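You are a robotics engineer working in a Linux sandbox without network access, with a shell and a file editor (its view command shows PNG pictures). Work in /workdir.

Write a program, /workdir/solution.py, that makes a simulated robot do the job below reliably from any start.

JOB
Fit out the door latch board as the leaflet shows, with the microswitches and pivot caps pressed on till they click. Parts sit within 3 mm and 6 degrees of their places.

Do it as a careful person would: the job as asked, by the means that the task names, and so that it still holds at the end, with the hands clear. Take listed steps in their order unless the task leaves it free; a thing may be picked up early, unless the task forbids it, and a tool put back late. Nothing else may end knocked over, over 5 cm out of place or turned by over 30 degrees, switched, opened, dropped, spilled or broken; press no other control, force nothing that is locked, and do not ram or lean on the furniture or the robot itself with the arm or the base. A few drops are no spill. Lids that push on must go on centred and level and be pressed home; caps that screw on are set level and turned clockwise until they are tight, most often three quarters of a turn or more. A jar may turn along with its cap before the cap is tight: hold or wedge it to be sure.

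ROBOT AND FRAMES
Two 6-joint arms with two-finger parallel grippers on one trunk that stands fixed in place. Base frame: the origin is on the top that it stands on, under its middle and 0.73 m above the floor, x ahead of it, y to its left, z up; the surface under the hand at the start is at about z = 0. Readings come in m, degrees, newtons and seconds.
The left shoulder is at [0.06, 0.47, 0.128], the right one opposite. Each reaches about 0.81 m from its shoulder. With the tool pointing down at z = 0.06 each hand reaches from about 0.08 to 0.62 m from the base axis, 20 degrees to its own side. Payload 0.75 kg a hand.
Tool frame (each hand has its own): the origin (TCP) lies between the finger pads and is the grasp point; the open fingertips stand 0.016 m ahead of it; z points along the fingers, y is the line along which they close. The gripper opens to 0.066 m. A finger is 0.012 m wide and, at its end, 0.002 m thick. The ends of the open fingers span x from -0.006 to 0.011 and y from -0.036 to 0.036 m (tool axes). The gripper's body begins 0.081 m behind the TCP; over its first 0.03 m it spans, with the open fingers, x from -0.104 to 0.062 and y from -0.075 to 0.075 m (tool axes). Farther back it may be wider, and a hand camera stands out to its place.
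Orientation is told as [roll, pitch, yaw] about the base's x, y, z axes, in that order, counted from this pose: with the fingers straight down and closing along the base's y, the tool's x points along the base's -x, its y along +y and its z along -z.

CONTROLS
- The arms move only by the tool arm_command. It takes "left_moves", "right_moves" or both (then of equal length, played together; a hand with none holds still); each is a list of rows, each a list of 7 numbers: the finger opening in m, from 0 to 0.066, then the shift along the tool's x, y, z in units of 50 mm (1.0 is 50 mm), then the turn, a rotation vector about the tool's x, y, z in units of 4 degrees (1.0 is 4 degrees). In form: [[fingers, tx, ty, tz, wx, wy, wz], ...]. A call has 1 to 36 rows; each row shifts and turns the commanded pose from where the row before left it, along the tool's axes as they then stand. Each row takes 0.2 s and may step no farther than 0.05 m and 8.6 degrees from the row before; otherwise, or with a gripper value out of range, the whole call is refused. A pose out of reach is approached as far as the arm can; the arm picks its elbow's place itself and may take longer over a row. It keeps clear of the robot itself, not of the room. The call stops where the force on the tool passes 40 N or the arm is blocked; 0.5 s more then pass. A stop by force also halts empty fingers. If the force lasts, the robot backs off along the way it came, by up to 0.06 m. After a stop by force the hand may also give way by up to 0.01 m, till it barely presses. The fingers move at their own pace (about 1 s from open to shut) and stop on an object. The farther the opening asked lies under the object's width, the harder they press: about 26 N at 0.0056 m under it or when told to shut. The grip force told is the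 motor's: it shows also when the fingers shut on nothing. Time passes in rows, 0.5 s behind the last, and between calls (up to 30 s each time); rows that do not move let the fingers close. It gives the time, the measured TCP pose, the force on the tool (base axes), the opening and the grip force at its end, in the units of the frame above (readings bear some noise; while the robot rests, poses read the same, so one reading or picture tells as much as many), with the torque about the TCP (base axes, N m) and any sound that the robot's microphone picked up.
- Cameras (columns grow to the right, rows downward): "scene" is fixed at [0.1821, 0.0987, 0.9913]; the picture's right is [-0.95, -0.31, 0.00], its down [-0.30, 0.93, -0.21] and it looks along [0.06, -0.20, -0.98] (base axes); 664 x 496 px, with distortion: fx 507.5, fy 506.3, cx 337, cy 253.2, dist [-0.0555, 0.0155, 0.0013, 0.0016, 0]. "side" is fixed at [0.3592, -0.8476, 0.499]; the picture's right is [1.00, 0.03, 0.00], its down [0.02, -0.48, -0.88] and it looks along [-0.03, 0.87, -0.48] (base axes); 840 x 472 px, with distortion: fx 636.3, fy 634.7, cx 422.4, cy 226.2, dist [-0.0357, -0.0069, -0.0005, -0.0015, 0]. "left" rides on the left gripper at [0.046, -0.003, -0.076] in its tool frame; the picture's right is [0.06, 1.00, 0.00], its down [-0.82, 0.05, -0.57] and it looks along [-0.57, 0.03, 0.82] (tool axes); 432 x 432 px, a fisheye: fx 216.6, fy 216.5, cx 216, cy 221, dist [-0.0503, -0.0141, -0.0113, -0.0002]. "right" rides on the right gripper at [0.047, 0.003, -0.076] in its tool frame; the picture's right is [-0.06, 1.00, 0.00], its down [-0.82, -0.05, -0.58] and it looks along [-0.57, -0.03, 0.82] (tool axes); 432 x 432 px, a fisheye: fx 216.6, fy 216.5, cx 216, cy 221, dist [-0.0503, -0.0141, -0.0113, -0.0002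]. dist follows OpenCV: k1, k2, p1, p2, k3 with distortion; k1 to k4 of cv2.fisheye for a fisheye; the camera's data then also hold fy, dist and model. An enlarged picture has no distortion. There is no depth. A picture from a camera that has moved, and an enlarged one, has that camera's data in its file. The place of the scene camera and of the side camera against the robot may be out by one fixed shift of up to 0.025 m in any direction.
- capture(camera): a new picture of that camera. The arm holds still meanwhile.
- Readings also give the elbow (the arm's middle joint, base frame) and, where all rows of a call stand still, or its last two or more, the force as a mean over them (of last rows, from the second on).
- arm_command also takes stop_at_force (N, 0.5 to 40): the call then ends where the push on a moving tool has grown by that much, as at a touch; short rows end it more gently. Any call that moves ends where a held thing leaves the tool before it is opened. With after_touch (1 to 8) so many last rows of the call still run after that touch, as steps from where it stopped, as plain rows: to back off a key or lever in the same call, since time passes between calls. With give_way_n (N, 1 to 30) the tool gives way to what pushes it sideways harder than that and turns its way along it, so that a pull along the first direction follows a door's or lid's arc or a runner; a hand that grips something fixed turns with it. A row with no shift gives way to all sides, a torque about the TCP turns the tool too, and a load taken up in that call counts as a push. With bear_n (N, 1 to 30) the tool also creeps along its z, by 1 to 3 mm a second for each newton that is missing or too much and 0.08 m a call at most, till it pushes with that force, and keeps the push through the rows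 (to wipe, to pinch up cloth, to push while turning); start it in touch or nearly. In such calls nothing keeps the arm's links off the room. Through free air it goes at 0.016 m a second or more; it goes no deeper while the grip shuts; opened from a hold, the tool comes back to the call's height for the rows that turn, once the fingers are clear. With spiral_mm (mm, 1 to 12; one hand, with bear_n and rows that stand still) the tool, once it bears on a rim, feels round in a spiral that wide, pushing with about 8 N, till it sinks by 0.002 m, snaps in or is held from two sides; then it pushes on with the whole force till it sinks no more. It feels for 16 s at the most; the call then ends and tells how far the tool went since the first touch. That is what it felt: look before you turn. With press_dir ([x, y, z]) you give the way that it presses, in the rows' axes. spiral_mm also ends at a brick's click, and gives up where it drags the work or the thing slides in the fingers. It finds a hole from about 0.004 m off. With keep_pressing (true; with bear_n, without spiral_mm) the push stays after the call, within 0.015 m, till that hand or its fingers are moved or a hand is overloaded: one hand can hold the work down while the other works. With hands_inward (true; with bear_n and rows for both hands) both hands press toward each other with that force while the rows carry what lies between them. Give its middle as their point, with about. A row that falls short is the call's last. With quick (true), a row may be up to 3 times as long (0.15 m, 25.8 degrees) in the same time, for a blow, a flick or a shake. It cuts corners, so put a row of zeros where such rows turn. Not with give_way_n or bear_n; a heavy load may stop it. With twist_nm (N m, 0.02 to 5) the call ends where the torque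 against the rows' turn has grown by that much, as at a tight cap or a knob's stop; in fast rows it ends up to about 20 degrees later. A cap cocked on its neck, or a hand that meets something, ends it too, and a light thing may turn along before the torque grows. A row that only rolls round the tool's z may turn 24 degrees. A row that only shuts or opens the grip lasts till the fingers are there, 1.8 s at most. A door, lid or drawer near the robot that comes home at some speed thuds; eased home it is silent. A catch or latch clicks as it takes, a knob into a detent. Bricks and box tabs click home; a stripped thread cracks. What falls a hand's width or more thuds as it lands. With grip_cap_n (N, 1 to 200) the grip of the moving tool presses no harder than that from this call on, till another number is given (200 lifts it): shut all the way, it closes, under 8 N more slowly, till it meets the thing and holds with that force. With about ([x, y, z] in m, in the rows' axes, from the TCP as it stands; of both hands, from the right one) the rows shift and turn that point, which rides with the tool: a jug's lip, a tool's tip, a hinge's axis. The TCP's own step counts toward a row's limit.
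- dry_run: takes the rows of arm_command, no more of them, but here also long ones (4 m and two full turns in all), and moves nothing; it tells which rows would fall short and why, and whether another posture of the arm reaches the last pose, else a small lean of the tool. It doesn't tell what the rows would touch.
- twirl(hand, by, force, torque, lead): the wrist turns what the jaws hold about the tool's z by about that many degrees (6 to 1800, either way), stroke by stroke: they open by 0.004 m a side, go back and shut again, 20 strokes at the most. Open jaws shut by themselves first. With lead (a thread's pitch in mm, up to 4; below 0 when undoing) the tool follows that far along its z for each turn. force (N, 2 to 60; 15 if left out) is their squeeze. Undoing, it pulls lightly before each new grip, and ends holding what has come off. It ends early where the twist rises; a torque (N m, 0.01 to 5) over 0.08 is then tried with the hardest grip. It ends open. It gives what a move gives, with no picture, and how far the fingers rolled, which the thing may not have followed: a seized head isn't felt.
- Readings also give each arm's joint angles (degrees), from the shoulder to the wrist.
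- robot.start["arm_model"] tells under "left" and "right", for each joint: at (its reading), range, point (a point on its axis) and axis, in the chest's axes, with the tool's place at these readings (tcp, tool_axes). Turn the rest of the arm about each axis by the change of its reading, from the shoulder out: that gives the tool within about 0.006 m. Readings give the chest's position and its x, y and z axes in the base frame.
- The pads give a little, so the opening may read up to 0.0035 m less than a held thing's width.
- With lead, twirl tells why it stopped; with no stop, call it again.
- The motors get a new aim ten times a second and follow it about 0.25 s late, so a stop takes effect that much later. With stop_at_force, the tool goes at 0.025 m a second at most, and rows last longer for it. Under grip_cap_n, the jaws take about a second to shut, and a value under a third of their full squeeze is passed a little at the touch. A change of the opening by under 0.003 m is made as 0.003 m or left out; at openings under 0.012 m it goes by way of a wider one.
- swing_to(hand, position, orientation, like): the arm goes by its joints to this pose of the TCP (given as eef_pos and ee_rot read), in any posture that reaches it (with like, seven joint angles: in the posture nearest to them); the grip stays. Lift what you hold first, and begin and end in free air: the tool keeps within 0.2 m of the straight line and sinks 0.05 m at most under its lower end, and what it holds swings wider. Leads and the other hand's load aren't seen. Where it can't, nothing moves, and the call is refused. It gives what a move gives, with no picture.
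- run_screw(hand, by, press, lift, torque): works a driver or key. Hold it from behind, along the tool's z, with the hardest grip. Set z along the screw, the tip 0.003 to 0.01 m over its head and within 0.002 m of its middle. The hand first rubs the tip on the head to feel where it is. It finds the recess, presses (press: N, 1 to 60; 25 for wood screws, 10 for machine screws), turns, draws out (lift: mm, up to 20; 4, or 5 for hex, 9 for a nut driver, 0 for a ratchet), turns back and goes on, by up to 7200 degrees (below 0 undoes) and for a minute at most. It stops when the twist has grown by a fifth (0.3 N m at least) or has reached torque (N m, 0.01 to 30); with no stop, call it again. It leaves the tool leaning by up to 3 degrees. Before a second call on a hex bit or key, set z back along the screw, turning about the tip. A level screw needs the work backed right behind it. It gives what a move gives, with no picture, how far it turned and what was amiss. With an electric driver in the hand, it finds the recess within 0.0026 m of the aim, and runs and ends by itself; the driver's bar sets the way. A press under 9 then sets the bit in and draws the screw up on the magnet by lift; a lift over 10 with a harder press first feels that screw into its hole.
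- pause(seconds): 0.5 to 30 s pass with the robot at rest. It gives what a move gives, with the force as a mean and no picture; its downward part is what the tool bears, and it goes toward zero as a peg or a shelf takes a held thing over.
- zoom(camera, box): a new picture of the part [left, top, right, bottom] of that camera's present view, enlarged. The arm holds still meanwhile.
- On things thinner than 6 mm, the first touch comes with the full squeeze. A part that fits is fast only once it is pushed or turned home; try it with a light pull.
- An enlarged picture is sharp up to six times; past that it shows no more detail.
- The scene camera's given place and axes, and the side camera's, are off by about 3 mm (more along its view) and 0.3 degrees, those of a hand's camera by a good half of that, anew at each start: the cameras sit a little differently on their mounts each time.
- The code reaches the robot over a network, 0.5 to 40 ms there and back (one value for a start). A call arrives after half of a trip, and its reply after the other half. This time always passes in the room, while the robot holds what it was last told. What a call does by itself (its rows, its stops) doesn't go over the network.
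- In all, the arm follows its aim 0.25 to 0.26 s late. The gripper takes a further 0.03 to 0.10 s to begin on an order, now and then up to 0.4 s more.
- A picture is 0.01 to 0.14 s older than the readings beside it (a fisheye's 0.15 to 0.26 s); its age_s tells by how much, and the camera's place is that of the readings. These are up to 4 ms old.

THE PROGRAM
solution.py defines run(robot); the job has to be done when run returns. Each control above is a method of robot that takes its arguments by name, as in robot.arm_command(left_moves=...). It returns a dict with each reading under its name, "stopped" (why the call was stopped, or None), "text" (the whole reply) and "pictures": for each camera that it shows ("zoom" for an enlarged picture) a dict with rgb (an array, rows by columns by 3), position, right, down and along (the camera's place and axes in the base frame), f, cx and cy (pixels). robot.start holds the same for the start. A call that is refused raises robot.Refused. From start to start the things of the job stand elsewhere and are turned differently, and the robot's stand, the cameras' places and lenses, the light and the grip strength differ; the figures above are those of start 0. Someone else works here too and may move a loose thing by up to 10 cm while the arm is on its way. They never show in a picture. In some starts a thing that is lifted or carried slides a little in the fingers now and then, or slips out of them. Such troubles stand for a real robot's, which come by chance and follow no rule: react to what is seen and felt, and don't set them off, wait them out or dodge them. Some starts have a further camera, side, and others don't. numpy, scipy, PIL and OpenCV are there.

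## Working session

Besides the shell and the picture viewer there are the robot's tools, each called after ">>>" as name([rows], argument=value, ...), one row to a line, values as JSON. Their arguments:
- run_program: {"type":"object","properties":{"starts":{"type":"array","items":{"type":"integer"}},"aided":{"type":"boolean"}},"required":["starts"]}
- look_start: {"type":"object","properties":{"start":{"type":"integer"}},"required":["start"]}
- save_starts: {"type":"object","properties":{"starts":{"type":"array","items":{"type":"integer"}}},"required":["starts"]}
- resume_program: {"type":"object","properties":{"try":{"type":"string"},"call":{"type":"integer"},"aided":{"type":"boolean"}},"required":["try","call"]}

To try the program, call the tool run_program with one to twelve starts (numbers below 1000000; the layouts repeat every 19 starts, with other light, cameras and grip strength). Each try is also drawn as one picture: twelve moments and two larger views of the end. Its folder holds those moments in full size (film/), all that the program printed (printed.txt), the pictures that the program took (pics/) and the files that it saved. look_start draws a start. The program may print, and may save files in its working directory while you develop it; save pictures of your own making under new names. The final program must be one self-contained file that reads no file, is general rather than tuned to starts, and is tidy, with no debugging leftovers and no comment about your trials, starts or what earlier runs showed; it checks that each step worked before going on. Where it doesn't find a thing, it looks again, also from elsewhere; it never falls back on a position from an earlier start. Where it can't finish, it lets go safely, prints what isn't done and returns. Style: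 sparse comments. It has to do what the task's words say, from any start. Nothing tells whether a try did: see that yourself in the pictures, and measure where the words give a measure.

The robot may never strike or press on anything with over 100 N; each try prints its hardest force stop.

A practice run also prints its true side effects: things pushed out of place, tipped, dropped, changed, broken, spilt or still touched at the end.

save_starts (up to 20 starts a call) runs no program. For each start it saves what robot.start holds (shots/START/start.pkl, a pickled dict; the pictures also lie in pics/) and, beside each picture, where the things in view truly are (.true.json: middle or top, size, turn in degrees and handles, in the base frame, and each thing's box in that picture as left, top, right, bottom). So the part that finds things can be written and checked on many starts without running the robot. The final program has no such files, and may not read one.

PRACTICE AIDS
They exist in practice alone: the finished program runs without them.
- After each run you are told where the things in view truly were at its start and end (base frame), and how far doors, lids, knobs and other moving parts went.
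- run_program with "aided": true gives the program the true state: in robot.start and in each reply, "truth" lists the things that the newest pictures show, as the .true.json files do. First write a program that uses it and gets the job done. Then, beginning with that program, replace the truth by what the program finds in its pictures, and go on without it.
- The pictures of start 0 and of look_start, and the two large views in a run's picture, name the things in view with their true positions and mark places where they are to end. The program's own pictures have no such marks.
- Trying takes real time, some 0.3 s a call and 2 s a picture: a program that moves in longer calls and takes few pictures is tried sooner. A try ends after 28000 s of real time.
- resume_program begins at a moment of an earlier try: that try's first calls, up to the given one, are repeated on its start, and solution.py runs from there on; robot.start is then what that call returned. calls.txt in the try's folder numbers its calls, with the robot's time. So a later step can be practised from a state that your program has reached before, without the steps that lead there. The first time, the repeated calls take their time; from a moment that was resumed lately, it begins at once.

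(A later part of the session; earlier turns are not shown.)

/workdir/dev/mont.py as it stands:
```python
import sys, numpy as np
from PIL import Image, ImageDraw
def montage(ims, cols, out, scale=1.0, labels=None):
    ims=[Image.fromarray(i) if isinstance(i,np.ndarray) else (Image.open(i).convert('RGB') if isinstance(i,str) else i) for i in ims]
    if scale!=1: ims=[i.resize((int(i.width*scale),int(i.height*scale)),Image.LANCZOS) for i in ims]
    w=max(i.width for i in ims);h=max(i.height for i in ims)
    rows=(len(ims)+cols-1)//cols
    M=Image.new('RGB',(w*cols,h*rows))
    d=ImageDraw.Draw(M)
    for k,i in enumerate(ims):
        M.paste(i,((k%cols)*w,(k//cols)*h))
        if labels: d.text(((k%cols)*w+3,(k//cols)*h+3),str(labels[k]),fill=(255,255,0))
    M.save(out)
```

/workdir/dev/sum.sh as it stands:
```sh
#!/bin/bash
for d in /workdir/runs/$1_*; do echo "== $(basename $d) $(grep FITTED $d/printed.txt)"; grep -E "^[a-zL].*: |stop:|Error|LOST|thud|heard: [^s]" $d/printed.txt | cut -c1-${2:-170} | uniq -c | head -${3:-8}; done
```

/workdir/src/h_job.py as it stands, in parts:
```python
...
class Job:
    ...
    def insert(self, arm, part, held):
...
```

>>> run_program(starts=[0,2,4,5,6,7,8,9,10,11,12,13], aided=true)

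```text
start 0: the program ran to its end; ended at 607 s after 553 calls; force stops 0; side effects: none; picture: runs/017_start0/film.png
truly, at the start (base frame, m): orange latch lever middle [0.469, -0.185, 0.007], turned 72.0 degrees; yellow latch lever middle [0.178, -0.028, 0.007], turned 116.0 degrees; grey microswitch middle [0.295, 0.135, 0.006], turned 68.0 degrees; red microswitch middle [0.149, -0.175, 0.006], turned 32.0 degrees; blue microswitch middle [0.442, 0.171, 0.006], turned 56.0 degrees; pivot cap middle [0.488, -0.047, 0.006], turned -14.0 degrees; pivot cap middle [0.193, -0.365, 0.006], turned 98.0 degrees; fan wheel middle [0.374, 0.281, 0.024], turned -90.0 degrees; terminal cover middle [0.259, 0.29, 0.007], turned -90.0 degrees; leaflet middle [0.649, -0.09, 0.133], turned -98.0 degrees; orange thrust collar middle [0.259, 0.345, 0.004], turned -90.0 degrees; thumb nut middle [0.389, 0.38, 0.01], turned -90.0 degrees; fuse carton middle [0.639, 0.24, 0.018], turned -84.0 degrees; blue spacer middle [0.259, 0.39, 0.01], turned -90.0 degrees; gold bearing strap middle [0.324, 0.41, 0.006], turned -95.0 degrees; thumb nut middle [0.389, 0.435, 0.01], turned -90.0 degrees
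truly, at the end (base frame, m): orange latch lever middle [0.351, -0.016, 0.023], turned -90.0 degrees; yellow latch lever middle [0.351, -0.139, 0.023], turned -90.0 degrees; grey microswitch middle [0.379, -0.007, 0.025], turned -90.0 degrees; red microswitch middle [0.36, -0.093, 0.025], turned -90.0 degrees; blue microswitch middle [0.379, -0.169, 0.025], turned -90.0 degrees; pivot cap middle [0.345, -0.132, 0.037], turned -81.0 degrees; pivot cap middle [0.345, -0.04, 0.037], turned 8.0 degrees; blue spacer middle [0.259, 0.435, 0.01], turned -90.0 degrees; blue spacer middle [0.259, 0.39, 0.01], turned -90.0 degrees; orange thrust collar middle [0.259, 0.345, 0.004], turned -90.0 degrees; gold bearing strap middle [0.324, 0.41, 0.006], turned -95.0 degrees; terminal cover middle [0.259, 0.29, 0.007], turned -90.0 degrees; thumb nut middle [0.389, 0.435, 0.01], turned -90.0 degrees; fan bracket middle [0.354, 0.56, 0.049], turned -90.0 degrees; thumb nut middle [0.389, 0.38, 0.01], turned -90.0 degrees; fan wheel middle [0.374, 0.281, 0.024], turned -90.0 degrees
er
   thread (3.5 -6.2 20.5 F-0)(-0.5 -0.4 16.7 F-0)(-1.7 0.7 14.0 F-0)(-2.0 2.7 11.3 F1)(0.0 0.7 8.9 F2)(0.6 -0.2 4.9 F2)(0.7 -0.2 2.3 F2)(-0.0 0.4 -0.1 F2)(-0.4 0.7 -1.3 F2)(-0.1 0.2 -2.7 F3)
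    heard: snap 593.7
   press (4.5 F3)(1.4 F5)(1.2 F11)(1.1 F14)(0.2 F16) True [-2.3 -4.3 16.4]
   board 0.87 [ 0.   -0.16 -0.05  0.02  0.06 -0.01]
   check 0.71 [ 0.4 -0.1  0.2 -0.  -0.7 -0. ]
FITTED 7 
....................................................................................................................................................................................................................................................................................................................................................................................................................................................................................................................................................................................................................................................................................................................................................................................................................................................................................................................................................................................................................................................................................................................................................................................................................................................................................................................................................................................................................................................................................................................................................................................................................................................................................................................................................................................................................................................................................................................................................................................................................................................................................................................................................................................

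start 2: the program ran to its end; ended at 698 s after 655 calls; force stops 0; side effects: none; picture: runs/017_start2/film.png
truly, at the start (base frame, m): orange latch lever middle [0.25, -0.2, 0.007], turned 6.0 degrees; yellow latch lever middle [0.224, 0.164, 0.007], turned 30.0 degrees; grey microswitch middle [0.155, 0.201, 0.006], turned -88.0 degrees; red microswitch middle [0.45, -0.143, 0.006], turned -78.0 degrees; blue microswitch middle [0.483, 0.108, 0.006], turned 73.0 degrees; pivot cap middle [0.144, 0.143, 0.006], turned 63.0 degrees; pivot cap middle [0.397, -0.118, 0.006], turned -66.0 degrees; fan wheel middle [0.374, 0.431, 0.024], turned -90.0 degrees; leaflet middle [0.645, 0.023, 0.133], turned -89.0 degrees; terminal cover middle [0.259, 0.44, 0.007], turned -90.0 degrees; fuse carton middle [0.639, 0.39, 0.018], turned -84.0 degrees; orange thrust collar middle [0.259, 0.495, 0.004], turned -90.0 degrees; thumb nut middle [0.389, 0.53, 0.01], turned -90.0 degrees; diode carton middle [0.639, -0.29, 0.025], turned -99.0 degrees; blue spacer middle [0.259, 0.54, 0.01], turned -90.0 degrees; gold bearing strap middle [0.324, 0.56, 0.006], turned -95.0 degrees
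truly, at the end (base frame, m): orange latch lever middle [0.352, 0.134, 0.023], turned -90.0 degrees; yellow latch lever middle [0.351, 0.011, 0.023], turned -91.0 degrees; grey microswitch middle [0.379, 0.143, 0.025], turned -90.0 degrees; red microswitch middle [0.36, 0.056, 0.025], turned -90.0 degrees; blue microswitch middle [0.379, -0.019, 0.025], turned -90.0 degrees; pivot cap middle [0.345, 0.018, 0.037], turned -24.0 degrees; pivot cap middle [0.345, 0.11, 0.037], turned -154.0 degrees; terminal cover middle [0.259, 0.44, 0.007], turned -90.0 degrees; fan wheel middle [0.374, 0.431, 0.024], turned -90.0 degrees; gold bearing strap middle [0.324, 0.56, 0.006], turned -95.0 degrees; thumb nut middle [0.389, 0.53, 0.01], turned -90.0 degrees; new mica cover middle [0.389, -0.685, 0.006], turned -86.0 degrees; fan bracket middle [0.354, 0.71, 0.049], turned -90.0 degrees
ead (0.9 0.8 17.0 F0)(0.6 0.8 14.1 F0)(0.2 0.5 9.7 F1)(-2.0 0.1 6.8 F1)(-1.0 2.0 2.9 F2)(-1.2 1.2 1.2 F1)(-0.5 -0.3 0.8 F0)(-0.0 -0.3 -1.1 F1)(0.7 0.0 -2.3 F1)(0.7 0.4 -4.1 F2)
    heard: snap 683.9
   press (3.1 F2)(1.7 F6)(1.7 F9)(1.5 F13)(1.5 F13)(1.2 F17)(0.1 F20) True [-1.5  3.9 20.3]
   board 0.88 [-1.25  0.27 -0.49  0.03  0.01  0.05]
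   check 0.75 [ 0.3 -0.   0.2  0.2 -0.6 -0. ]
FITTED 7 
....................................................................................................................................................................................................................................................................................................................................................................................................................................................................................................................................................................................................................................................................................................................................................................................................................................................................................................................................................................................................................................................................................................................................................................................................................................................................................................................................................................................................................................................................................................................................................................................................................................................................................................................................................................................................................................................................................................................................................................................................................................................................................................................................................................................

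start 4: the program ran to its end; ended at 598 s after 548 calls; force stops 0; side effects: none; picture: runs/017_start4/film.png
truly, at the start (base frame, m): orange latch lever middle [0.417, 0.011, 0.007], turned 106.0 degrees; yellow latch lever middle [0.213, -0.042, 0.007], turned -89.0 degrees; grey microswitch middle [0.1, 0.017, 0.006], turned 83.0 degrees; red microswitch middle [0.28, -0.281, 0.006], turned 173.0 degrees; blue microswitch middle [0.406, 0.091, 0.006], turned 47.0 degrees; pivot cap middle [0.401, -0.196, 0.006], turned -173.0 degrees; pivot cap middle [0.263, -0.399, 0.006], turned 152.0 degrees; leaflet middle [0.624, -0.034, 0.133], turned -88.0 degrees; fan wheel middle [0.324, 0.331, 0.024], turned -90.0 degrees; diode carton middle [0.589, -0.39, 0.025], turned -99.0 degrees; terminal cover middle [0.209, 0.34, 0.007], turned -90.0 degrees; fuse carton middle [0.589, 0.29, 0.018], turned -84.0 degrees; coupler carton middle [0.579, -0.52, 0.03], turned -87.0 degrees; foot carton middle [0.689, -0.38, 0.025], turned -86.0 degrees; orange thrust collar middle [0.209, 0.395, 0.004], turned -90.0 degrees; thumb nut middle [0.339, 0.43, 0.01], turned -90.0 degrees
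truly, at the end (base frame, m): orange latch lever middle [0.301, 0.033, 0.023], turned -90.0 degrees; yellow latch lever middle [0.301, -0.09, 0.023], turned -90.0 degrees; grey microswitch middle [0.329, 0.043, 0.025], turned -90.0 degrees; red microswitch middle [0.31, -0.044, 0.025], turned -90.0 degrees; blue microswitch middle [0.329, -0.119, 0.025], turned -90.0 degrees; pivot cap middle [0.295, -0.082, 0.037], turned 102.0 degrees; pivot cap middle [0.295, 0.01, 0.037], turned 60.0 degrees; blue spacer middle [0.209, 0.44, 0.01], turned -90.0 degrees; blue spacer middle [0.209, 0.485, 0.01], turned -90.0 degrees; orange thrust collar middle [0.209, 0.395, 0.004], turned -90.0 degrees; terminal cover middle [0.209, 0.34, 0.007], turned -90.0 degrees; gold bearing strap middle [0.274, 0.46, 0.006], turned -95.0 degrees; thumb nut middle [0.339, 0.43, 0.01], turned -90.0 degrees; fan wheel middle [0.324, 0.331, 0.024], turned -90.0 degrees; thumb nut middle [0.339, 0.485, 0.01], turned -90.0 degrees; fan bracket middle [0.304, 0.61, 0.049], turned -90.0 degrees
08]
## checkpoint 526 hover
   thread (-3.2 4.6 22.1 F2)(-1.0 0.4 17.8 F2)(-0.2 -1.2 12.9 F2)(-1.1 -0.9 10.2 F2)(-0.2 -1.5 4.3 F0)(-0.9 0.5 3.6 F3)(-0.5 -0.6 1.7 F2)(0.1 -0.8 -0.5 F1)(-0.1 -0.2 -2.8 F2)
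    heard: snap 585.5
   press (4.4 F2)(2.1 F3)(1.7 F10)(0.7 F12) True [-0.7 -1.7 12.5]
   board 0.85 [-0.01 -0.01  0.56  0.02  0.12  0.02]
   check 0.75 [ 0.3 -0.2  0.4 -0.2 -0.6 -0. ]
FITTED 7 
....................................................................................................................................................................................................................................................................................................................................................................................................................................................................................................................................................................................................................................................................................................................................................................................................................................................................................................................................................................................................................................................................................................................................................................................................................................................................................................................................................................................................................................................................................................................................................................................................................................................................................................................................................................................................................................................................................................................................................................................................................................................................................................................................................................................

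start 5: the program ran to its end; ended at 718 s after 638 calls; force stops 0; side effects: none; picture: runs/017_start5/film.png
truly, at the start (base frame, m): orange latch lever middle [0.47, -0.178, 0.007], turned 161.0 degrees; yellow latch lever middle [0.366, 0.229, 0.007], turned -168.0 degrees; grey microswitch middle [0.44, 0.201, 0.006], turned -147.0 degrees; red microswitch middle [0.223, -0.086, 0.006], turned 175.0 degrees; blue microswitch middle [0.24, 0.212, 0.006], turned -167.0 degrees; pivot cap middle [0.12, -0.024, 0.006], turned 2.0 degrees; pivot cap middle [0.276, -0.143, 0.006], turned -134.0 degrees; fan wheel middle [0.374, 0.381, 0.024], turned -90.0 degrees; terminal cover middle [0.259, 0.39, 0.007], turned -90.0 degrees; leaflet middle [0.646, 0.035, 0.133], turned -93.0 degrees; orange thrust collar middle [0.259, 0.445, 0.004], turned -90.0 degrees; diode carton middle [0.639, -0.34, 0.025], turned -99.0 degrees; thumb nut middle [0.389, 0.48, 0.01], turned -90.0 degrees; blue spacer middle [0.259, 0.49, 0.01], turned -90.0 degrees
truly, at the end (base frame, m): orange latch lever middle [0.351, 0.084, 0.023], turned -90.0 degrees; yellow latch lever middle [0.351, -0.039, 0.023], turned -90.0 degrees; grey microswitch middle [0.379, 0.093, 0.025], turned -90.0 degrees; red microswitch middle [0.36, 0.007, 0.025], turned -90.0 degrees; blue microswitch middle [0.379, -0.069, 0.025], turned -90.0 degrees; pivot cap middle [0.345, -0.032, 0.037], turned -88.0 degrees; pivot cap middle [0.345, 0.06, 0.037], turned 136.0 degrees; terminal cover middle [0.259, 0.39, 0.007], turned -90.0 degrees; orange thrust collar middle [0.259, 0.445, 0.004], turned -90.0 degrees; blue spacer middle [0.259, 0.49, 0.01], turned -90.0 degrees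; blue spacer middle [0.259, 0.535, 0.01], turned -90.0 degrees; fan wheel middle [0.374, 0.381, 0.024], turned -90.0 degrees; gold bearing strap middle [0.324, 0.51, 0.006], turned -95.0 degrees; thumb nut middle [0.389, 0.48, 0.01], turned -90.0 degrees; thumb nut middle [0.389, 0.535, 0.01], turned -90.0 degrees; fan bracket middle [0.354, 0.66, 0.049], turned -90.0 degrees
2 hover
   thread (-2.6 0.8 21.5 F2)(-0.2 -0.6 15.7 F1)(-0.1 1.3 13.8 F2)(0.4 1.1 9.1 F2)(0.2 1.3 5.6 F1)(-0.2 -0.3 3.7 F3)(-0.5 -0.0 1.4 F2)(0.7 0.7 -0.6 F2)(-0.0 0.1 -3.1 F2)
    heard: snap 703.4
   press (4.1 F2)(1.5 F4)(1.5 F9)(1.5 F13)(1.4 F17)(1.3 F17)(0.4 F20) True [-2.2 -4.8 19.5]
   board 0.86 [-0.08 -0.13  0.45  0.06  0.06 -0.07]
   check 0.84 [ 0.3 -0.1  0.3  0.1 -0.4 -0. ]
FITTED 7 
.....................................................................................................................................................................................................................................................................................................................................................................................................................................................................................................................................................................................................................................................................................................................................................................................................................................................................................................................................................................................................................................................................................................................................................................................................................................................................................................................................................................................................................................................................................................................................................................................................................................................................................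...............................................................................................................................................................................................................................................................................................................................................................................................................................................................................................

start 6: the program ran to its end; ended at 522 s after 472 calls; force stops 0; side effects: none; picture: runs/017_start6/film.png
truly, at the start (base frame, m): orange latch lever middle [0.173, -0.041, 0.007], turned 157.0 degrees; yellow latch lever middle [0.448, -0.123, 0.007], turned 97.0 degrees; grey microswitch middle [0.245, 0.131, 0.006], turned 11.0 degrees; red microswitch middle [0.436, -0.22, 0.006], turned 163.0 degrees; blue microswitch middle [0.24, 0.058, 0.006], turned -168.0 degrees; pivot cap middle [0.39, -0.254, 0.006], turned 31.0 degrees; pivot cap middle [0.422, -0.341, 0.006], turned 86.0 degrees; fan wheel middle [0.374, 0.331, 0.024], turned -90.0 degrees; terminal cover middle [0.259, 0.34, 0.007], turned -90.0 degrees; leaflet middle [0.645, -0.045, 0.133], turned -89.0 degrees; orange thrust collar middle [0.259, 0.395, 0.004], turned -90.0 degrees; thumb nut middle [0.389, 0.43, 0.01], turned -90.0 degrees; fuse carton middle [0.639, 0.29, 0.018], turned -84.0 degrees; blue spacer middle [0.259, 0.44, 0.01], turned -90.0 degrees; gold bearing strap middle [0.324, 0.46, 0.006], turned -95.0 degrees
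truly, at the end (base frame, m): orange latch lever middle [0.352, 0.033, 0.023], turned -90.0 degrees; yellow latch lever middle [0.351, -0.089, 0.023], turned -90.0 degrees; grey microswitch middle [0.378, 0.043, 0.025], turned -90.0 degrees; red microswitch middle [0.36, -0.043, 0.025], turned -90.0 degrees; blue microswitch middle [0.379, -0.119, 0.025], turned -90.0 degrees; pivot cap middle [0.345, -0.082, 0.037], turned -60.0 degrees; pivot cap middle [0.345, 0.01, 0.038], turned 14.0 degrees; blue spacer middle [0.259, 0.44, 0.01], turned -90.0 degrees; blue spacer middle [0.259, 0.485, 0.01], turned -90.0 degrees; orange thrust collar middle [0.259, 0.395, 0.004], turned -90.0 degrees; terminal cover middle [0.259, 0.34, 0.007], turned -90.0 degrees; gold bearing strap middle [0.324, 0.46, 0.006], turned -95.0 degrees; fan wheel middle [0.374, 0.331, 0.024], turned -90.0 degrees; thumb nut middle [0.389, 0.43, 0.01], turned -90.0 degrees; thumb nut middle [0.389, 0.485, 0.01], turned -90.0 degrees; fan bracket middle [0.354, 0.61, 0.049], turned -90.0 degrees
0.02 -0.   -0.07]
## checkpoint 449 hover
   thread (-2.6 2.7 17.3 F1)(-1.1 0.9 11.2 F1)(-1.8 -0.9 9.2 F3)(-1.2 -0.5 6.3 F2)(-0.3 -0.4 3.0 F2)(0.2 -0.9 -0.9 F2)(0.5 0.3 -1.4 F1)(0.1 0.2 -3.8 F2)
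    heard: snap 507.8
   press (3.4 F2)(1.8 F6)(1.7 F8)(1.5 F14)(0.5 F15) True [-2.  -3.1 15.4]
   board 0.88 [ 0.03 -0.11  0.14  0.04  0.07 -0.04]
   check 0.72 [ 0.3 -0.1  0.4  0.  -0.8  0. ]
FITTED 7 
....................................................................................................................................................................................................................................................................................................................................................................................................................................................................................................................................................................................................................................................................................................................................................................................................................................................................................................................................................................................................................................................................................................................................................................................................................................................................................................................................................................................................................................................................................................................................................................................................................................................................................................................................................................................................................................................................................................................................................................................................................................................................................................................................................................................

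start 7: the program ran to its end; ended at 646 s after 587 calls; force stops 0; side effects: none; picture: runs/017_start7/film.png
truly, at the start (base frame, m): orange latch lever middle [0.288, -0.336, 0.007], turned -127.0 degrees; yellow latch lever middle [0.387, 0.183, 0.007], turned -109.0 degrees; grey microswitch middle [0.119, -0.111, 0.006], turned -114.0 degrees; red microswitch middle [0.36, -0.26, 0.006], turned 28.0 degrees; blue microswitch middle [0.218, 0.133, 0.006], turned 44.0 degrees; pivot cap middle [0.17, -0.153, 0.006], turned 70.0 degrees; pivot cap middle [0.193, -0.001, 0.006], turned 136.0 degrees; leaflet middle [0.581, 0.008, 0.133], turned -84.0 degrees; fan wheel middle [0.324, 0.331, 0.024], turned -90.0 degrees; terminal cover middle [0.209, 0.34, 0.007], turned -90.0 degrees; fuse carton middle [0.589, 0.29, 0.018], turned -84.0 degrees; diode carton middle [0.589, -0.39, 0.025], turned -99.0 degrees; orange thrust collar middle [0.209, 0.395, 0.004], turned -90.0 degrees; thumb nut middle [0.339, 0.43, 0.01], turned -90.0 degrees
truly, at the end (base frame, m): orange latch lever middle [0.302, 0.034, 0.023], turned -90.0 degrees; yellow latch lever middle [0.301, -0.09, 0.023], turned -90.0 degrees; grey microswitch middle [0.328, 0.043, 0.025], turned -90.0 degrees; red microswitch middle [0.31, -0.043, 0.025], turned -90.0 degrees; blue microswitch middle [0.329, -0.119, 0.025], turned -90.0 degrees; pivot cap middle [0.295, -0.082, 0.037], turned -24.0 degrees; pivot cap middle [0.295, 0.01, 0.037], turned 48.0 degrees; blue spacer middle [0.209, 0.44, 0.01], turned -90.0 degrees; blue spacer middle [0.209, 0.485, 0.01], turned -90.0 degrees; orange thrust collar middle [0.209, 0.395, 0.004], turned -90.0 degrees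; gold bearing strap middle [0.274, 0.46, 0.006], turned -95.0 degrees; terminal cover middle [0.209, 0.34, 0.007], turned -90.0 degrees; thumb nut middle [0.339, 0.43, 0.01], turned -90.0 degrees; fan wheel middle [0.324, 0.331, 0.024], turned -90.0 degrees; thumb nut middle [0.339, 0.485, 0.01], turned -90.0 degrees; fan bracket middle [0.304, 0.61, 0.049], turned -90.0 degrees
kpoint 563 hover
   thread (1.3 -5.5 21.6 F0)(-1.0 -0.7 18.0 F1)(-1.5 2.6 14.9 F1)(-1.1 1.6 11.0 F2)(-0.1 0.4 8.5 F0)(0.3 0.1 5.8 F2)(-0.1 -0.6 2.3 F2)(0.1 0.6 0.8 F2)(0.3 -0.8 -2.0 F2)(0.2 0.1 -4.6 F2)
    heard: snap 632.0
   press (2.6 F2)(1.7 F9)(1.6 F12)(0.6 F14) True [-2.4 -2.7 14.4]
   board 0.93 [-0.1  -0.04 -0.23 -0.05 -0.04 -0.02]
   check 0.71 [ 0.4 -0.   0.3 -0.1 -0.7  0. ]
FITTED 7 
..................................................................................................................................................................................................................................................................................................................................................................................................................................................................................................................................................................................................................................................................................................................................................................................................................................................................................................................................................................................................................................................................................................................................................................................................................................................................................................................................................................................................................................................................................................................................................................................................................................................................................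..................................................................................................................................................................................................................................................................................................................................................................................................................................................................................................

start 8: the program ran to its end; ended at 588 s after 565 calls; force stops 0; side effects: none; picture: runs/017_start8/film.png
truly, at the start (base frame, m): orange latch lever middle [0.285, -0.257, 0.007], turned -98.0 degrees; yellow latch lever middle [0.207, -0.092, 0.007], turned -99.0 degrees; grey microswitch middle [0.4, 0.144, 0.006], turned -66.0 degrees; red microswitch middle [0.482, -0.033, 0.006], turned 19.0 degrees; blue microswitch middle [0.414, 0.213, 0.006], turned -165.0 degrees; pivot cap middle [0.451, -0.12, 0.006], turned 70.0 degrees; pivot cap middle [0.237, -0.169, 0.006], turned -43.0 degrees; fan wheel middle [0.374, 0.331, 0.024], turned -90.0 degrees; terminal cover middle [0.259, 0.34, 0.007], turned -90.0 degrees; orange thrust collar middle [0.259, 0.395, 0.004], turned -90.0 degrees; leaflet middle [0.658, -0.105, 0.133], turned -90.0 degrees; thumb nut middle [0.389, 0.43, 0.01], turned -90.0 degrees; blue spacer middle [0.259, 0.44, 0.01], turned -90.0 degrees; gold bearing strap middle [0.324, 0.46, 0.006], turned -95.0 degrees; thumb nut middle [0.389, 0.485, 0.01], turned -90.0 degrees; blue spacer middle [0.259, 0.485, 0.01], turned -90.0 degrees
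truly, at the end (base frame, m): orange latch lever middle [0.351, 0.034, 0.023], turned -90.0 degrees; yellow latch lever middle [0.352, -0.089, 0.023], turned -90.0 degrees; grey microswitch middle [0.378, 0.043, 0.025], turned -90.0 degrees; red microswitch middle [0.36, -0.043, 0.025], turned -90.0 degrees; blue microswitch middle [0.379, -0.119, 0.025], turned -90.0 degrees; pivot cap middle [0.345, -0.082, 0.037], turned -12.0 degrees; pivot cap middle [0.345, 0.01, 0.037], turned -126.0 degrees; blue spacer middle [0.259, 0.44, 0.01], turned -90.0 degrees; blue spacer middle [0.259, 0.485, 0.01], turned -90.0 degrees; orange thrust collar middle [0.259, 0.395, 0.004], turned -90.0 degrees; terminal cover middle [0.259, 0.34, 0.007], turned -90.0 degrees; gold bearing strap middle [0.324, 0.46, 0.006], turned -95.0 degrees; fan wheel middle [0.374, 0.331, 0.024], turned -90.0 degrees; thumb nut middle [0.389, 0.43, 0.01], turned -90.0 degrees; thumb nut middle [0.389, 0.485, 0.01], turned -90.0 degrees; fan bracket middle [0.354, 0.61, 0.049], turned -90.0 degrees
   thread (2.4 -0.5 12.8 F-0)(-0.7 -0.3 9.0 F-1)(-2.0 -0.5 8.5 F-1)(-1.5 -1.0 5.6 F1)(-0.1 -0.7 5.3 F0)(0.8 -0.6 5.2 F1)(-0.2 0.3 3.3 F1)(-0.2 0.2 1.0 F1)(-0.9 0.5 0.3 F2)(-0.1 -0.3 -2.1 F1)(-0.2 0.1 -3.0 F2)
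    heard: snap 573.8
   press (4.2 F2)(1.7 F6)(1.5 F11)(0.4 F14) True [-2.4 -2.6 13.5]
   board 0.89 [0.18 0.26 0.06 0.04 0.1  0.01]
   check 0.75 [ 0.2 -0.1  0.5  0.1 -0.6  0. ]
FITTED 7 
....................................................................................................................................................................................................................................................................................................................................................................................................................................................................................................................................................................................................................................................................................................................................................................................................................................................................................................................................................................................................................................................................................................................................................................................................................................................................................................................................................................................................................................................................................................................................................................................................................................................................................................................................................................................................................................................................................................................................................................................................................................................................................................................................................................................

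start 9: the program ran to its end; ended at 714 s after 627 calls; force stops 0; side effects: none; picture: runs/017_start9/film.png
truly, at the start (base frame, m): orange latch lever middle [0.395, -0.188, 0.007], turned 95.0 degrees; yellow latch lever middle [0.194, 0.147, 0.007], turned -157.0 degrees; grey microswitch middle [0.451, -0.02, 0.006], turned 89.0 degrees; red microswitch middle [0.486, -0.165, 0.006], turned 66.0 degrees; blue microswitch middle [0.386, 0.291, 0.006], turned 158.0 degrees; pivot cap middle [0.285, 0.094, 0.006], turned 46.0 degrees; pivot cap middle [0.309, -0.136, 0.006], turned 120.0 degrees; diode carton middle [0.639, -0.29, 0.025], turned -99.0 degrees; leaflet middle [0.644, 0.098, 0.133], turned -92.0 degrees; fan wheel middle [0.374, 0.431, 0.024], turned -90.0 degrees; terminal cover middle [0.259, 0.44, 0.007], turned -90.0 degrees
truly, at the end (base frame, m): orange latch lever middle [0.351, 0.133, 0.023], turned -90.0 degrees; yellow latch lever middle [0.351, 0.011, 0.023], turned -90.0 degrees; grey microswitch middle [0.378, 0.143, 0.025], turned -90.0 degrees; red microswitch middle [0.36, 0.057, 0.025], turned -90.0 degrees; blue microswitch middle [0.379, -0.019, 0.025], turned -90.0 degrees; pivot cap middle [0.345, 0.11, 0.037], turned -40.0 degrees; pivot cap middle [0.345, 0.018, 0.037], turned 25.0 degrees; terminal cover middle [0.259, 0.44, 0.007], turned -90.0 degrees; orange thrust collar middle [0.259, 0.495, 0.004], turned -90.0 degrees; blue spacer middle [0.259, 0.54, 0.01], turned -90.0 degrees; blue spacer middle [0.259, 0.585, 0.01], turned -90.0 degrees; fan wheel middle [0.374, 0.431, 0.024], turned -90.0 degrees; gold bearing strap middle [0.324, 0.56, 0.006], turned -95.0 degrees; thumb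 nut middle [0.389, 0.53, 0.01], turned -90.0 degrees; thumb nut middle [0.389, 0.585, 0.01], turned -90.0 degrees; fan bracket middle [0.354, 0.71, 0.049], turned -90.0 degrees
01]
## checkpoint 602 hover
   thread (-1.1 1.3 11.5 F0)(-0.4 0.6 5.5 F1)(-0.2 -1.9 -0.1 F-0)(-0.6 -0.4 -0.7 F1)(-0.5 -0.2 -1.6 F1)(-0.4 -0.1 -1.8 F0)(-0.1 0.1 -3.4 F-0)
    heard: snap 698.7
   press (3.8 F-0)(3.4 F0)(1.8 F1)(1.7 F4)(1.7 F5)(1.6 F9)(1.4 F14)(0.4 F12) True [-5.1 -8.8 11.9]
   board 0.84 [-0.23  0.04  0.42 -0.01  0.06 -0.01]
   check 0.76 [ 0.3 -0.1  0.3  0.  -0.6  0. ]
FITTED 7 
...............................................................................................................................................................................................................................................................................................................................................................................................................................................................................................................................................................................................................................................................................................................................................................................................................................................................................................................................................................................................................................................................................................................................................................................................................................................................................................................................................................................................................................................................................................................................................................................................................................................................................................................................................................................................................................................................................................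.....................................................................................................................................................................................................................................................................................

start 10: the program ran to its end; ended at 547 s after 514 calls; force stops 0; side effects: none; picture: runs/017_start10/film.png
truly, at the start (base frame, m): orange latch lever middle [0.205, -0.209, 0.007], turned -66.0 degrees; yellow latch lever middle [0.234, -0.09, 0.007], turned -129.0 degrees; grey microswitch middle [0.105, 0.087, 0.006], turned -135.0 degrees; red microswitch middle [0.22, 0.054, 0.006], turned 41.0 degrees; blue microswitch middle [0.396, 0.093, 0.006], turned -32.0 degrees; pivot cap middle [0.421, -0.381, 0.006], turned -20.0 degrees; pivot cap middle [0.349, -0.32, 0.006], turned -84.0 degrees; leaflet middle [0.556, -0.066, 0.133], turned -93.0 degrees; diode carton middle [0.589, -0.44, 0.025], turned -99.0 degrees; fan wheel middle [0.324, 0.281, 0.024], turned -90.0 degrees; coupler carton middle [0.579, -0.57, 0.03], turned -87.0 degrees; terminal cover middle [0.209, 0.29, 0.007], turned -90.0 degrees; foot carton middle [0.689, -0.43, 0.025], turned -86.0 degrees; orange thrust collar middle [0.209, 0.345, 0.004], turned -90.0 degrees; grommet carton middle [0.679, -0.55, 0.02], turned -100.0 degrees; thumb nut middle [0.339, 0.38, 0.01], turned -90.0 degrees
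truly, at the end (base frame, m): orange latch lever middle [0.302, -0.017, 0.023], turned -90.0 degrees; yellow latch lever middle [0.302, -0.139, 0.023], turned -90.0 degrees; grey microswitch middle [0.329, -0.007, 0.025], turned -90.0 degrees; red microswitch middle [0.31, -0.094, 0.025], turned -90.0 degrees; blue microswitch middle [0.328, -0.169, 0.025], turned -90.0 degrees; pivot cap middle [0.295, -0.04, 0.037], turned -114.0 degrees; pivot cap middle [0.295, -0.132, 0.037], turned -168.0 degrees; blue spacer middle [0.209, 0.435, 0.01], turned -90.0 degrees; blue spacer middle [0.209, 0.39, 0.01], turned -90.0 degrees; gold bearing strap middle [0.274, 0.41, 0.006], turned -95.0 degrees; orange thrust collar middle [0.209, 0.345, 0.004], turned -90.0 degrees; thumb nut middle [0.339, 0.435, 0.01], turned -90.0 degrees; fan bracket middle [0.304, 0.56, 0.049], turned -90.0 degrees; thumb nut middle [0.339, 0.38, 0.01], turned -90.0 degrees; terminal cover middle [0.209, 0.29, 0.007], turned -90.0 degrees; fan wheel middle [0.324, 0.281, 0.024], turned -90.0 degrees
0 hover
   thread (-0.2 -0.2 16.8 F1)(-3.3 2.4 15.3 F2)(-2.0 0.6 11.4 F1)(-1.3 -1.0 9.4 F1)(0.2 -1.9 5.0 F1)(-0.4 0.3 2.6 F2)(-1.3 0.8 2.0 F2)(0.4 1.3 0.6 F2)(0.5 -0.4 -1.8 F2)(-0.5 -0.1 -4.0 F2)
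    heard: snap 534.2
   press (3.2 F2)(1.5 F6)(1.5 F8)(1.3 F15)(0.4 F18) True [-3.4 -3.6 18. ]
   board 0.9 [ 0.18 -0.52 -0.02 -0.08  0.06 -0.06]
   check 0.85 [ 0.4 -0.1  0.3  0.1 -0.4  0. ]
FITTED 7 
....................................................................................................................................................................................................................................................................................................................................................................................................................................................................................................................................................................................................................................................................................................................................................................................................................................................................................................................................................................................................................................................................................................................................................................................................................................................................................................................................................................................................................................................................................................................................................................................................................................................................................................................................................................................................................................................................................................................................................................................................................................................................................................................................................................................

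start 11: the program ran to its end; ended at 637 s after 574 calls; force stops 0; side effects: none; picture: runs/017_start11/film.png
truly, at the start (base frame, m): orange latch lever middle [0.15, -0.157, 0.007], turned 63.0 degrees; yellow latch lever middle [0.432, 0.044, 0.007], turned -26.0 degrees; grey microswitch middle [0.36, 0.223, 0.006], turned 72.0 degrees; red microswitch middle [0.138, 0.156, 0.006], turned 156.0 degrees; blue microswitch middle [0.155, -0.048, 0.006], turned -150.0 degrees; pivot cap middle [0.411, -0.107, 0.006], turned -111.0 degrees; pivot cap middle [0.352, -0.273, 0.006], turned -140.0 degrees; leaflet middle [0.586, 0.057, 0.133], turned -90.0 degrees; diode carton middle [0.589, -0.34, 0.025], turned -99.0 degrees; fan wheel middle [0.324, 0.381, 0.024], turned -90.0 degrees; coupler carton middle [0.579, -0.47, 0.03], turned -87.0 degrees; foot carton middle [0.689, -0.33, 0.025], turned -86.0 degrees; terminal cover middle [0.209, 0.39, 0.007], turned -90.0 degrees; fuse carton middle [0.589, 0.34, 0.018], turned -84.0 degrees
truly, at the end (base frame, m): orange latch lever middle [0.301, 0.083, 0.023], turned -90.0 degrees; yellow latch lever middle [0.301, -0.039, 0.023], turned -90.0 degrees; grey microswitch middle [0.328, 0.093, 0.025], turned -90.0 degrees; red microswitch middle [0.31, 0.007, 0.025], turned -90.0 degrees; blue microswitch middle [0.329, -0.069, 0.025], turned -90.0 degrees; pivot cap middle [0.295, -0.032, 0.037], turned 149.0 degrees; pivot cap middle [0.295, 0.06, 0.037], turned 123.0 degrees; terminal cover middle [0.209, 0.39, 0.007], turned -90.0 degrees; orange thrust collar middle [0.209, 0.445, 0.004], turned -90.0 degrees; blue spacer middle [0.209, 0.49, 0.01], turned -90.0 degrees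; blue spacer middle [0.209, 0.535, 0.01], turned -90.0 degrees; fan wheel middle [0.324, 0.381, 0.024], turned -90.0 degrees; gold bearing strap middle [0.274, 0.51, 0.006], turned -95.0 degrees; thumb nut middle [0.339, 0.48, 0.01], turned -90.0 degrees; thumb nut middle [0.339, 0.535, 0.01], turned -90.0 degrees; fan bracket middle [0.304, 0.66, 0.049], turned -90.0 degrees
.9 -0.3 16.3 F0)(-1.1 -1.8 14.3 F1)(-0.5 -0.9 12.4 F1)(-0.5 -0.1 8.3 F0)(-0.8 1.0 3.9 F2)(-0.7 1.1 3.9 F1)(-1.2 1.5 2.9 F2)(0.1 -0.1 0.3 F2)(-0.1 -0.1 -0.7 F2)(0.2 -0.8 -3.6 F2)
    heard: snap 622.5
   press (3.6 F2)(2.9 F2)(1.5 F7)(1.5 F8)(1.4 F14)(1.2 F17)(0.3 F20) True [-3.2 -5.7 19.9]
   board 0.91 [-0.21 -0.09 -0.16 -0.2  -0.11 -0.07]
   check 0.86 [ 0.1 -0.1  0.7 -0.2 -0.6  0. ]
FITTED 7 
.....................................................................................................................................................................................................................................................................................................................................................................................................................................................................................................................................................................................................................................................................................................................................................................................................................................................................................................................................................................................................................................................................................................................................................................................................................................................................................................................................................................................................................................................................................................................................................................................................................................................................................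...............................................................................................................................................................................................................................................................................................................................................................................................................................................................................................

start 12: the program ran to its end; ended at 96 s after 97 calls; force stops 0; side effects: none; picture: runs/017_start12/film.png
truly, at the start (base frame, m): orange latch lever middle [0.141, -0.077, 0.007], turned -157.0 degrees; yellow latch lever middle [0.444, 0.066, 0.007], turned 59.0 degrees; grey microswitch middle [0.152, 0.263, 0.006], turned -98.0 degrees; red microswitch middle [0.38, 0.0, 0.006], turned 3.0 degrees; blue microswitch middle [0.42, -0.063, 0.006], turned 36.0 degrees; pivot cap middle [0.206, 0.087, 0.006], turned 99.0 degrees; pivot cap middle [0.47, -0.157, 0.006], turned 165.0 degrees; leaflet middle [0.61, 0.024, 0.133], turned -91.0 degrees; fan wheel middle [0.324, 0.381, 0.024], turned -90.0 degrees; terminal cover middle [0.209, 0.39, 0.007], turned -90.0 degrees; fuse carton middle [0.589, 0.34, 0.018], turned -84.0 degrees; orange thrust collar middle [0.209, 0.445, 0.004], turned -90.0 degrees; thumb nut middle [0.339, 0.48, 0.01], turned -90.0 degrees
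truly, at the end (base frame, m): orange latch lever middle [0.141, -0.077, 0.007], turned -157.0 degrees; yellow latch lever middle [0.444, 0.066, 0.007], turned 59.0 degrees; grey microswitch middle [0.152, 0.263, 0.006], turned -98.0 degrees; red microswitch middle [0.38, 0.0, 0.006], turned 3.0 degrees; blue microswitch middle [0.42, -0.063, 0.006], turned 36.0 degrees; pivot cap middle [0.206, 0.087, 0.006], turned 99.0 degrees; pivot cap middle [0.47, -0.157, 0.006], turned 165.0 degrees; terminal cover middle [0.209, 0.39, 0.007], turned -90.0 degrees; orange thrust collar middle [0.209, 0.445, 0.004], turned -90.0 degrees; blue spacer middle [0.209, 0.49, 0.01], turned -90.0 degrees; fan wheel middle [0.324, 0.381, 0.024], turned -90.0 degrees; blue spacer middle [0.209, 0.535, 0.01], turned -90.0 degrees; gold bearing strap middle [0.274, 0.51, 0.006], turned -95.0 degrees; thumb nut middle [0.339, 0.48, 0.01], turned -90.0 degrees; thumb nut middle [0.339, 0.535, 0.01], turned -90.0 degrees; fan bracket middle [0.304, 0.66, 0.049], turned -90.0 degrees
.4 -0.1 -0.   0.2 -0. ]
   cal 0.8 [ 0.7  0.4 -0.2 -0.1  0.3 -0.1]
   cal 0.86 [ 0.3  1.1 -0.2 -0.3  0.  -0. ]
   cal 0.86 [-0.1  0.2 -0.2 -0.1 -0.1 -0. ]
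   cal 0.8 [ 0.2 -0.8 -0.5  0.2  0.   0. ]
   trim [ 6.9 23.5 -0.4  1.  -0.1 -0.2 -2.5  0.   0.6 -0.3  0.  -0.1 -0.1 -0.2 -0. ] [0.2 0.1 0.2 0.3 0.2 0.3] [0.85 0.86 0.8  0.86 0.86 0.8 ]
## checkpoint 86 cal
LOST
## checkpoint 97 lost
FITTED 0 
....................................................................................................................................................................................................................................................................................................................................................................................................................................................................................................................................................................................................................................................................................................................................................................................................................................................................................................................................................................................................................................................................................................................................................................................................................................................................................................................................................................................................................................................................................................................................................................................................................................................................................................................................................................................................................................................................................................................................................................................................................................................................................................................................................................................

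start 13: the program ran to its end; ended at 566 s after 543 calls; force stops 0; side effects: none; picture: runs/017_start13/film.png
truly, at the start (base frame, m): orange latch lever middle [0.294, -0.226, 0.007], turned -53.0 degrees; yellow latch lever middle [0.198, 0.004, 0.007], turned -118.0 degrees; grey microswitch middle [0.175, 0.245, 0.006], turned 85.0 degrees; red microswitch middle [0.36, -0.337, 0.006], turned -83.0 degrees; blue microswitch middle [0.356, 0.154, 0.006], turned 69.0 degrees; pivot cap middle [0.416, -0.226, 0.006], turned -113.0 degrees; pivot cap middle [0.27, -0.023, 0.006], turned -112.0 degrees; fan wheel middle [0.374, 0.331, 0.024], turned -90.0 degrees; terminal cover middle [0.259, 0.34, 0.007], turned -90.0 degrees; thumb nut middle [0.389, 0.43, 0.01], turned -90.0 degrees; orange thrust collar middle [0.259, 0.395, 0.004], turned -90.0 degrees; blue spacer middle [0.259, 0.44, 0.01], turned -90.0 degrees; gold bearing strap middle [0.324, 0.46, 0.006], turned -95.0 degrees; fuse carton middle [0.639, 0.29, 0.018], turned -84.0 degrees; thumb nut middle [0.389, 0.485, 0.01], turned -90.0 degrees; leaflet middle [0.656, -0.047, 0.133], turned -88.0 degrees
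truly, at the end (base frame, m): orange latch lever middle [0.351, 0.034, 0.023], turned -90.0 degrees; yellow latch lever middle [0.352, -0.089, 0.023], turned -90.0 degrees; grey microswitch middle [0.379, 0.043, 0.025], turned -90.0 degrees; red microswitch middle [0.36, -0.044, 0.025], turned -90.0 degrees; blue microswitch middle [0.379, -0.119, 0.025], turned -90.0 degrees; pivot cap middle [0.345, 0.01, 0.037], turned 159.0 degrees; pivot cap middle [0.345, -0.082, 0.037], turned 171.0 degrees; blue spacer middle [0.259, 0.44, 0.01], turned -90.0 degrees; blue spacer middle [0.259, 0.485, 0.01], turned -90.0 degrees; orange thrust collar middle [0.259, 0.395, 0.004], turned -90.0 degrees; terminal cover middle [0.259, 0.34, 0.007], turned -90.0 degrees; gold bearing strap middle [0.324, 0.46, 0.006], turned -95.0 degrees; thumb nut middle [0.389, 0.43, 0.01], turned -90.0 degrees; fan wheel middle [0.374, 0.331, 0.024], turned -90.0 degrees; thumb nut middle [0.389, 0.485, 0.01], turned -90.0 degrees; fan bracket middle [0.354, 0.61, 0.049], turned -90.0 degrees
.6 13.1 F-1)(-0.9 0.2 14.1 F-1)(-1.1 0.8 14.1 F1)(-1.6 1.2 12.0 F1)(0.1 1.5 8.2 F2)(-0.2 0.3 5.1 F1)(0.7 -0.2 1.6 F2)(-0.5 0.2 -0.3 F2)(0.0 -0.1 -2.0 F2)(0.6 -0.4 -4.6 F1)
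    heard: snap 552.7
   press (2.6 F1)(1.8 F6)(1.7 F10)(1.7 F15)(1.7 F18)(1.5 F22)(1.5 F21)(-0.2 F24) True [-5.7 -5.3 23.9]
   board 0.87 [0.1  0.16 0.25 0.01 0.16 0.02]
   check 0.78 [ 0.2 -0.   0.5  0.1 -0.6  0. ]
FITTED 7 
....................................................................................................................................................................................................................................................................................................................................................................................................................................................................................................................................................................................................................................................................................................................................................................................................................................................................................................................................................................................................................................................................................................................................................................................................................................................................................................................................................................................................................................................................................................................................................................................................................................................................................................................................................................................................................................................................................................................................................................................................................................................................................................................................................................................
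```

```bash
cd /workdir; dev/sum.sh 017
```

```text
== 017_start0 FITTED 7 
      1 blue microswitch: the blue microswitch is not where it was
== 017_start10 FITTED 7 
      1 blue microswitch: the blue microswitch is not where it was
== 017_start11 FITTED 7 
      1 red microswitch: the red microswitch is not where it was
== 017_start12 FITTED 0 
      1 LOST
== 017_start13 FITTED 7 
      1 red microswitch: the red microswitch is not where it was
== 017_start2 FITTED 7 
== 017_start4 FITTED 7 
== 017_start5 FITTED 7 
== 017_start6 FITTED 7 
      1 orange latch lever: the orange latch lever is not where it was
== 017_start7 FITTED 7 
      1 orange latch lever: the orange latch lever is not where it was
== 017_start8 FITTED 7 
      1 orange latch lever: the orange latch lever is not where it was
== 017_start9 FITTED 7 
```

```bash
cd /workdir; grep -A9 -E "^first pivot" runs/017_start6/printed.txt | tail -12 | cut -c1-260;  grep -E "press|check" runs/017_start6/printed.txt | cut -c1-200; echo; cat runs/017_*/printed.txt | grep -E "held" | awk '{gsub(/[][]/," "); if ($2<0.7 || ($3*$3+$4*$4+$5*$5>4) || $6*$6>9 || $7*$7>9 || $8*$8>16) print}' | head -40; ls runs/017_start12/pics | tail -24 | grep png | tr '\n' ' '; python - <<'E'
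import sys; sys.path.insert(0,'dev')
from mont import montage
import glob
fs=sorted(glob.glob('runs/017_start12/pics/*.png'))
k=[i for i,f in enumerate(fs) if 'scene' in f][-1]
montage(fs[k:k+6],3,'v/a.png',0.9,[f[-14:] for f in fs[k:k+6]])
E
```

```text
first pivot cap [ 427. -349.    0.] right direct 0.0 lean 0
   lying 0.82 [-0.3  0.3  0.3  0.  -0.   0. ]
   lying 0.65 [-0.   0.   0.5  0.  -0.   0. ]
   at grip [ 0.5  0.1  1.2  0.3 -0.  -0.2] [-4.7 -2.4  1.6]
   gap 14.0 
   held 0.73 [ 0.2 -0.2  0.1 -0.3 -0.7 -0. ] gap 14.0
   held 0.78 [-0.   0.   0.1 -0.  -0.1 -4. ] gap 14.0
   board 0.87 [ 0.32 -0.05 -0.41  0.04 -0.04 -0.05]
## checkpoint 389 hover
   thread (1.1 2.3 17.8 F2)(0.3 0.3 14.0 F1)(-0.7 -0.4 10.4 F1)(-1.4 0.5 8.1 F1)(-0.6 -0.9 2.9 F2)(-0.7 -1.0 -1.0 F2)(-0.2 -1.1 -1.1 F-0)(-0.0 0.4 -4.1 F2)
## checkpoint 75 cal
## checkpoint 101 hover
   press (4.5 F1)(1.6 F6)(1.5 F7)(1.6 F9)(1.4 F15)(1.3 F16)(1.3 F19)(0.4 F20) True [-8.4 10.7 19.5]
   check 0.87 [ 0.2  0.   0.1  0.1 -1.   0.3]
## checkpoint 153 hover
   press (3.8 F1)(1.8 F2)(1.5 F9)(1.5 F12)(1.5 F15)(1.2 F19)(1.2 F18)(-0.4 F21) True [-3.7 -5.1 20.7]
   check 0.88 [-0.1 -0.1  0.4 -0.6 -0.3 -0.1]
## checkpoint 207 hover
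   press (4.4 F2)(2.2 F2)(1.9 F10)(1.8 F13)(1.7 F17)(1.7 F20)(1.5 F23)(0.6 F25) True [-7.3 -8.8 25.2]
   check 0.94 [-0.1 -0.2  0.6 -0.5 -0.2  0. ]
## checkpoint 239 setback
## checkpoint 273 hover
   press (16.9 F2)(14.2 F3)(11.9 F3)(9.0 F2)(5.1 F2)(2.5 F3)(-0.9 F5)(-1.4 F8)(-1.4 F11) False [ 0.  -1.6 11.1]
   check 0.64 [-0.1  0.3 -0.7  0.2  0.4 -0.4]
## checkpoint 329 hover
   press (17.5 F3)(14.0 F2)(9.7 F3)(8.0 F3)(2.8 F2)(0.1 F7)(0.0 F9)(0.1 F10) False [-1.  -0.7 10.3]
   check 0.73 [ 0.2  0.   0.1  0.2 -0.   0.1]
## checkpoint 389 hover
   press (3.1 F2)(1.4 F6)(1.4 F6)(1.3 F12)(1.5 F10)(1.4 F15)(1.2 F19)(1.2 F18)(0.9 F20)(-2.7 F21)(-2.9 F22)(-2.9 F23)(-2.9 F25)(-2.8 F31)(-2.8 F32)(-2.9 F28)(-2.9 F35) False [-3.  -3.1 34.8]
   check 0.82 [ 0.2 -0.3  1.3  0.8 -0.2 -0. ]
## checkpoint 449 hover
   press (3.4 F2)(1.8 F6)(1.7 F8)(1.5 F14)(0.5 F15) True [-2.  -3.1 15.4]
   check 0.72 [ 0.3 -0.1  0.4  0.  -0.8  0. ]

   held 0.92  -0.5  0.  -3.   0.2  4.7 -0.2  gap 17.0
   held 0.87  -0.4  0.  -2.7  0.3 -0.9  0.   gap 17.0
   held 0.77   1.1  0.1  0.2  1.2 -0.7 -4.4  gap 14.0
   held 0.88   0.4 -0.1 -3.3  0.1 -2.7 -0.2  gap 16.8
   held 0.85  -0.   0.  -0.3  0.1 -1.3  4.9  gap 13.7
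   held 0.8   0.2  0.1 -3.3  0.2 -1.   0.3  gap 16.9
   held 0.3  -0.2  0.1 -0.4  0.2  0.6  4.3  gap 13.5
   held 0.8  -0.   0.  -0.8  0.1  0.6 -9.9  gap 13.5
   held 0.93   0.5 -0.  -3.3  0.1 -2.9 -0.3  gap 16.8
   held 0.8   0.3  0.1 -0.7  0.9  2.6 -4.8  gap 13.6
   held 0.88   0.2  0.  -2.   0.1 -1.5 -0.1  gap 17.0
   held 0.94  -0.5  0.   0.3 -3.8 -0.1 -0.2  gap 17.2
097_zoom.png 100_scene.png 101_zoom.png 102_zoom.png 103_zoom.png 104_zoom.png 105_zoom.png 106_zoom.png 107_zoom.png 108_zoom.png 109_zoom.png 110_zoom.png 
```

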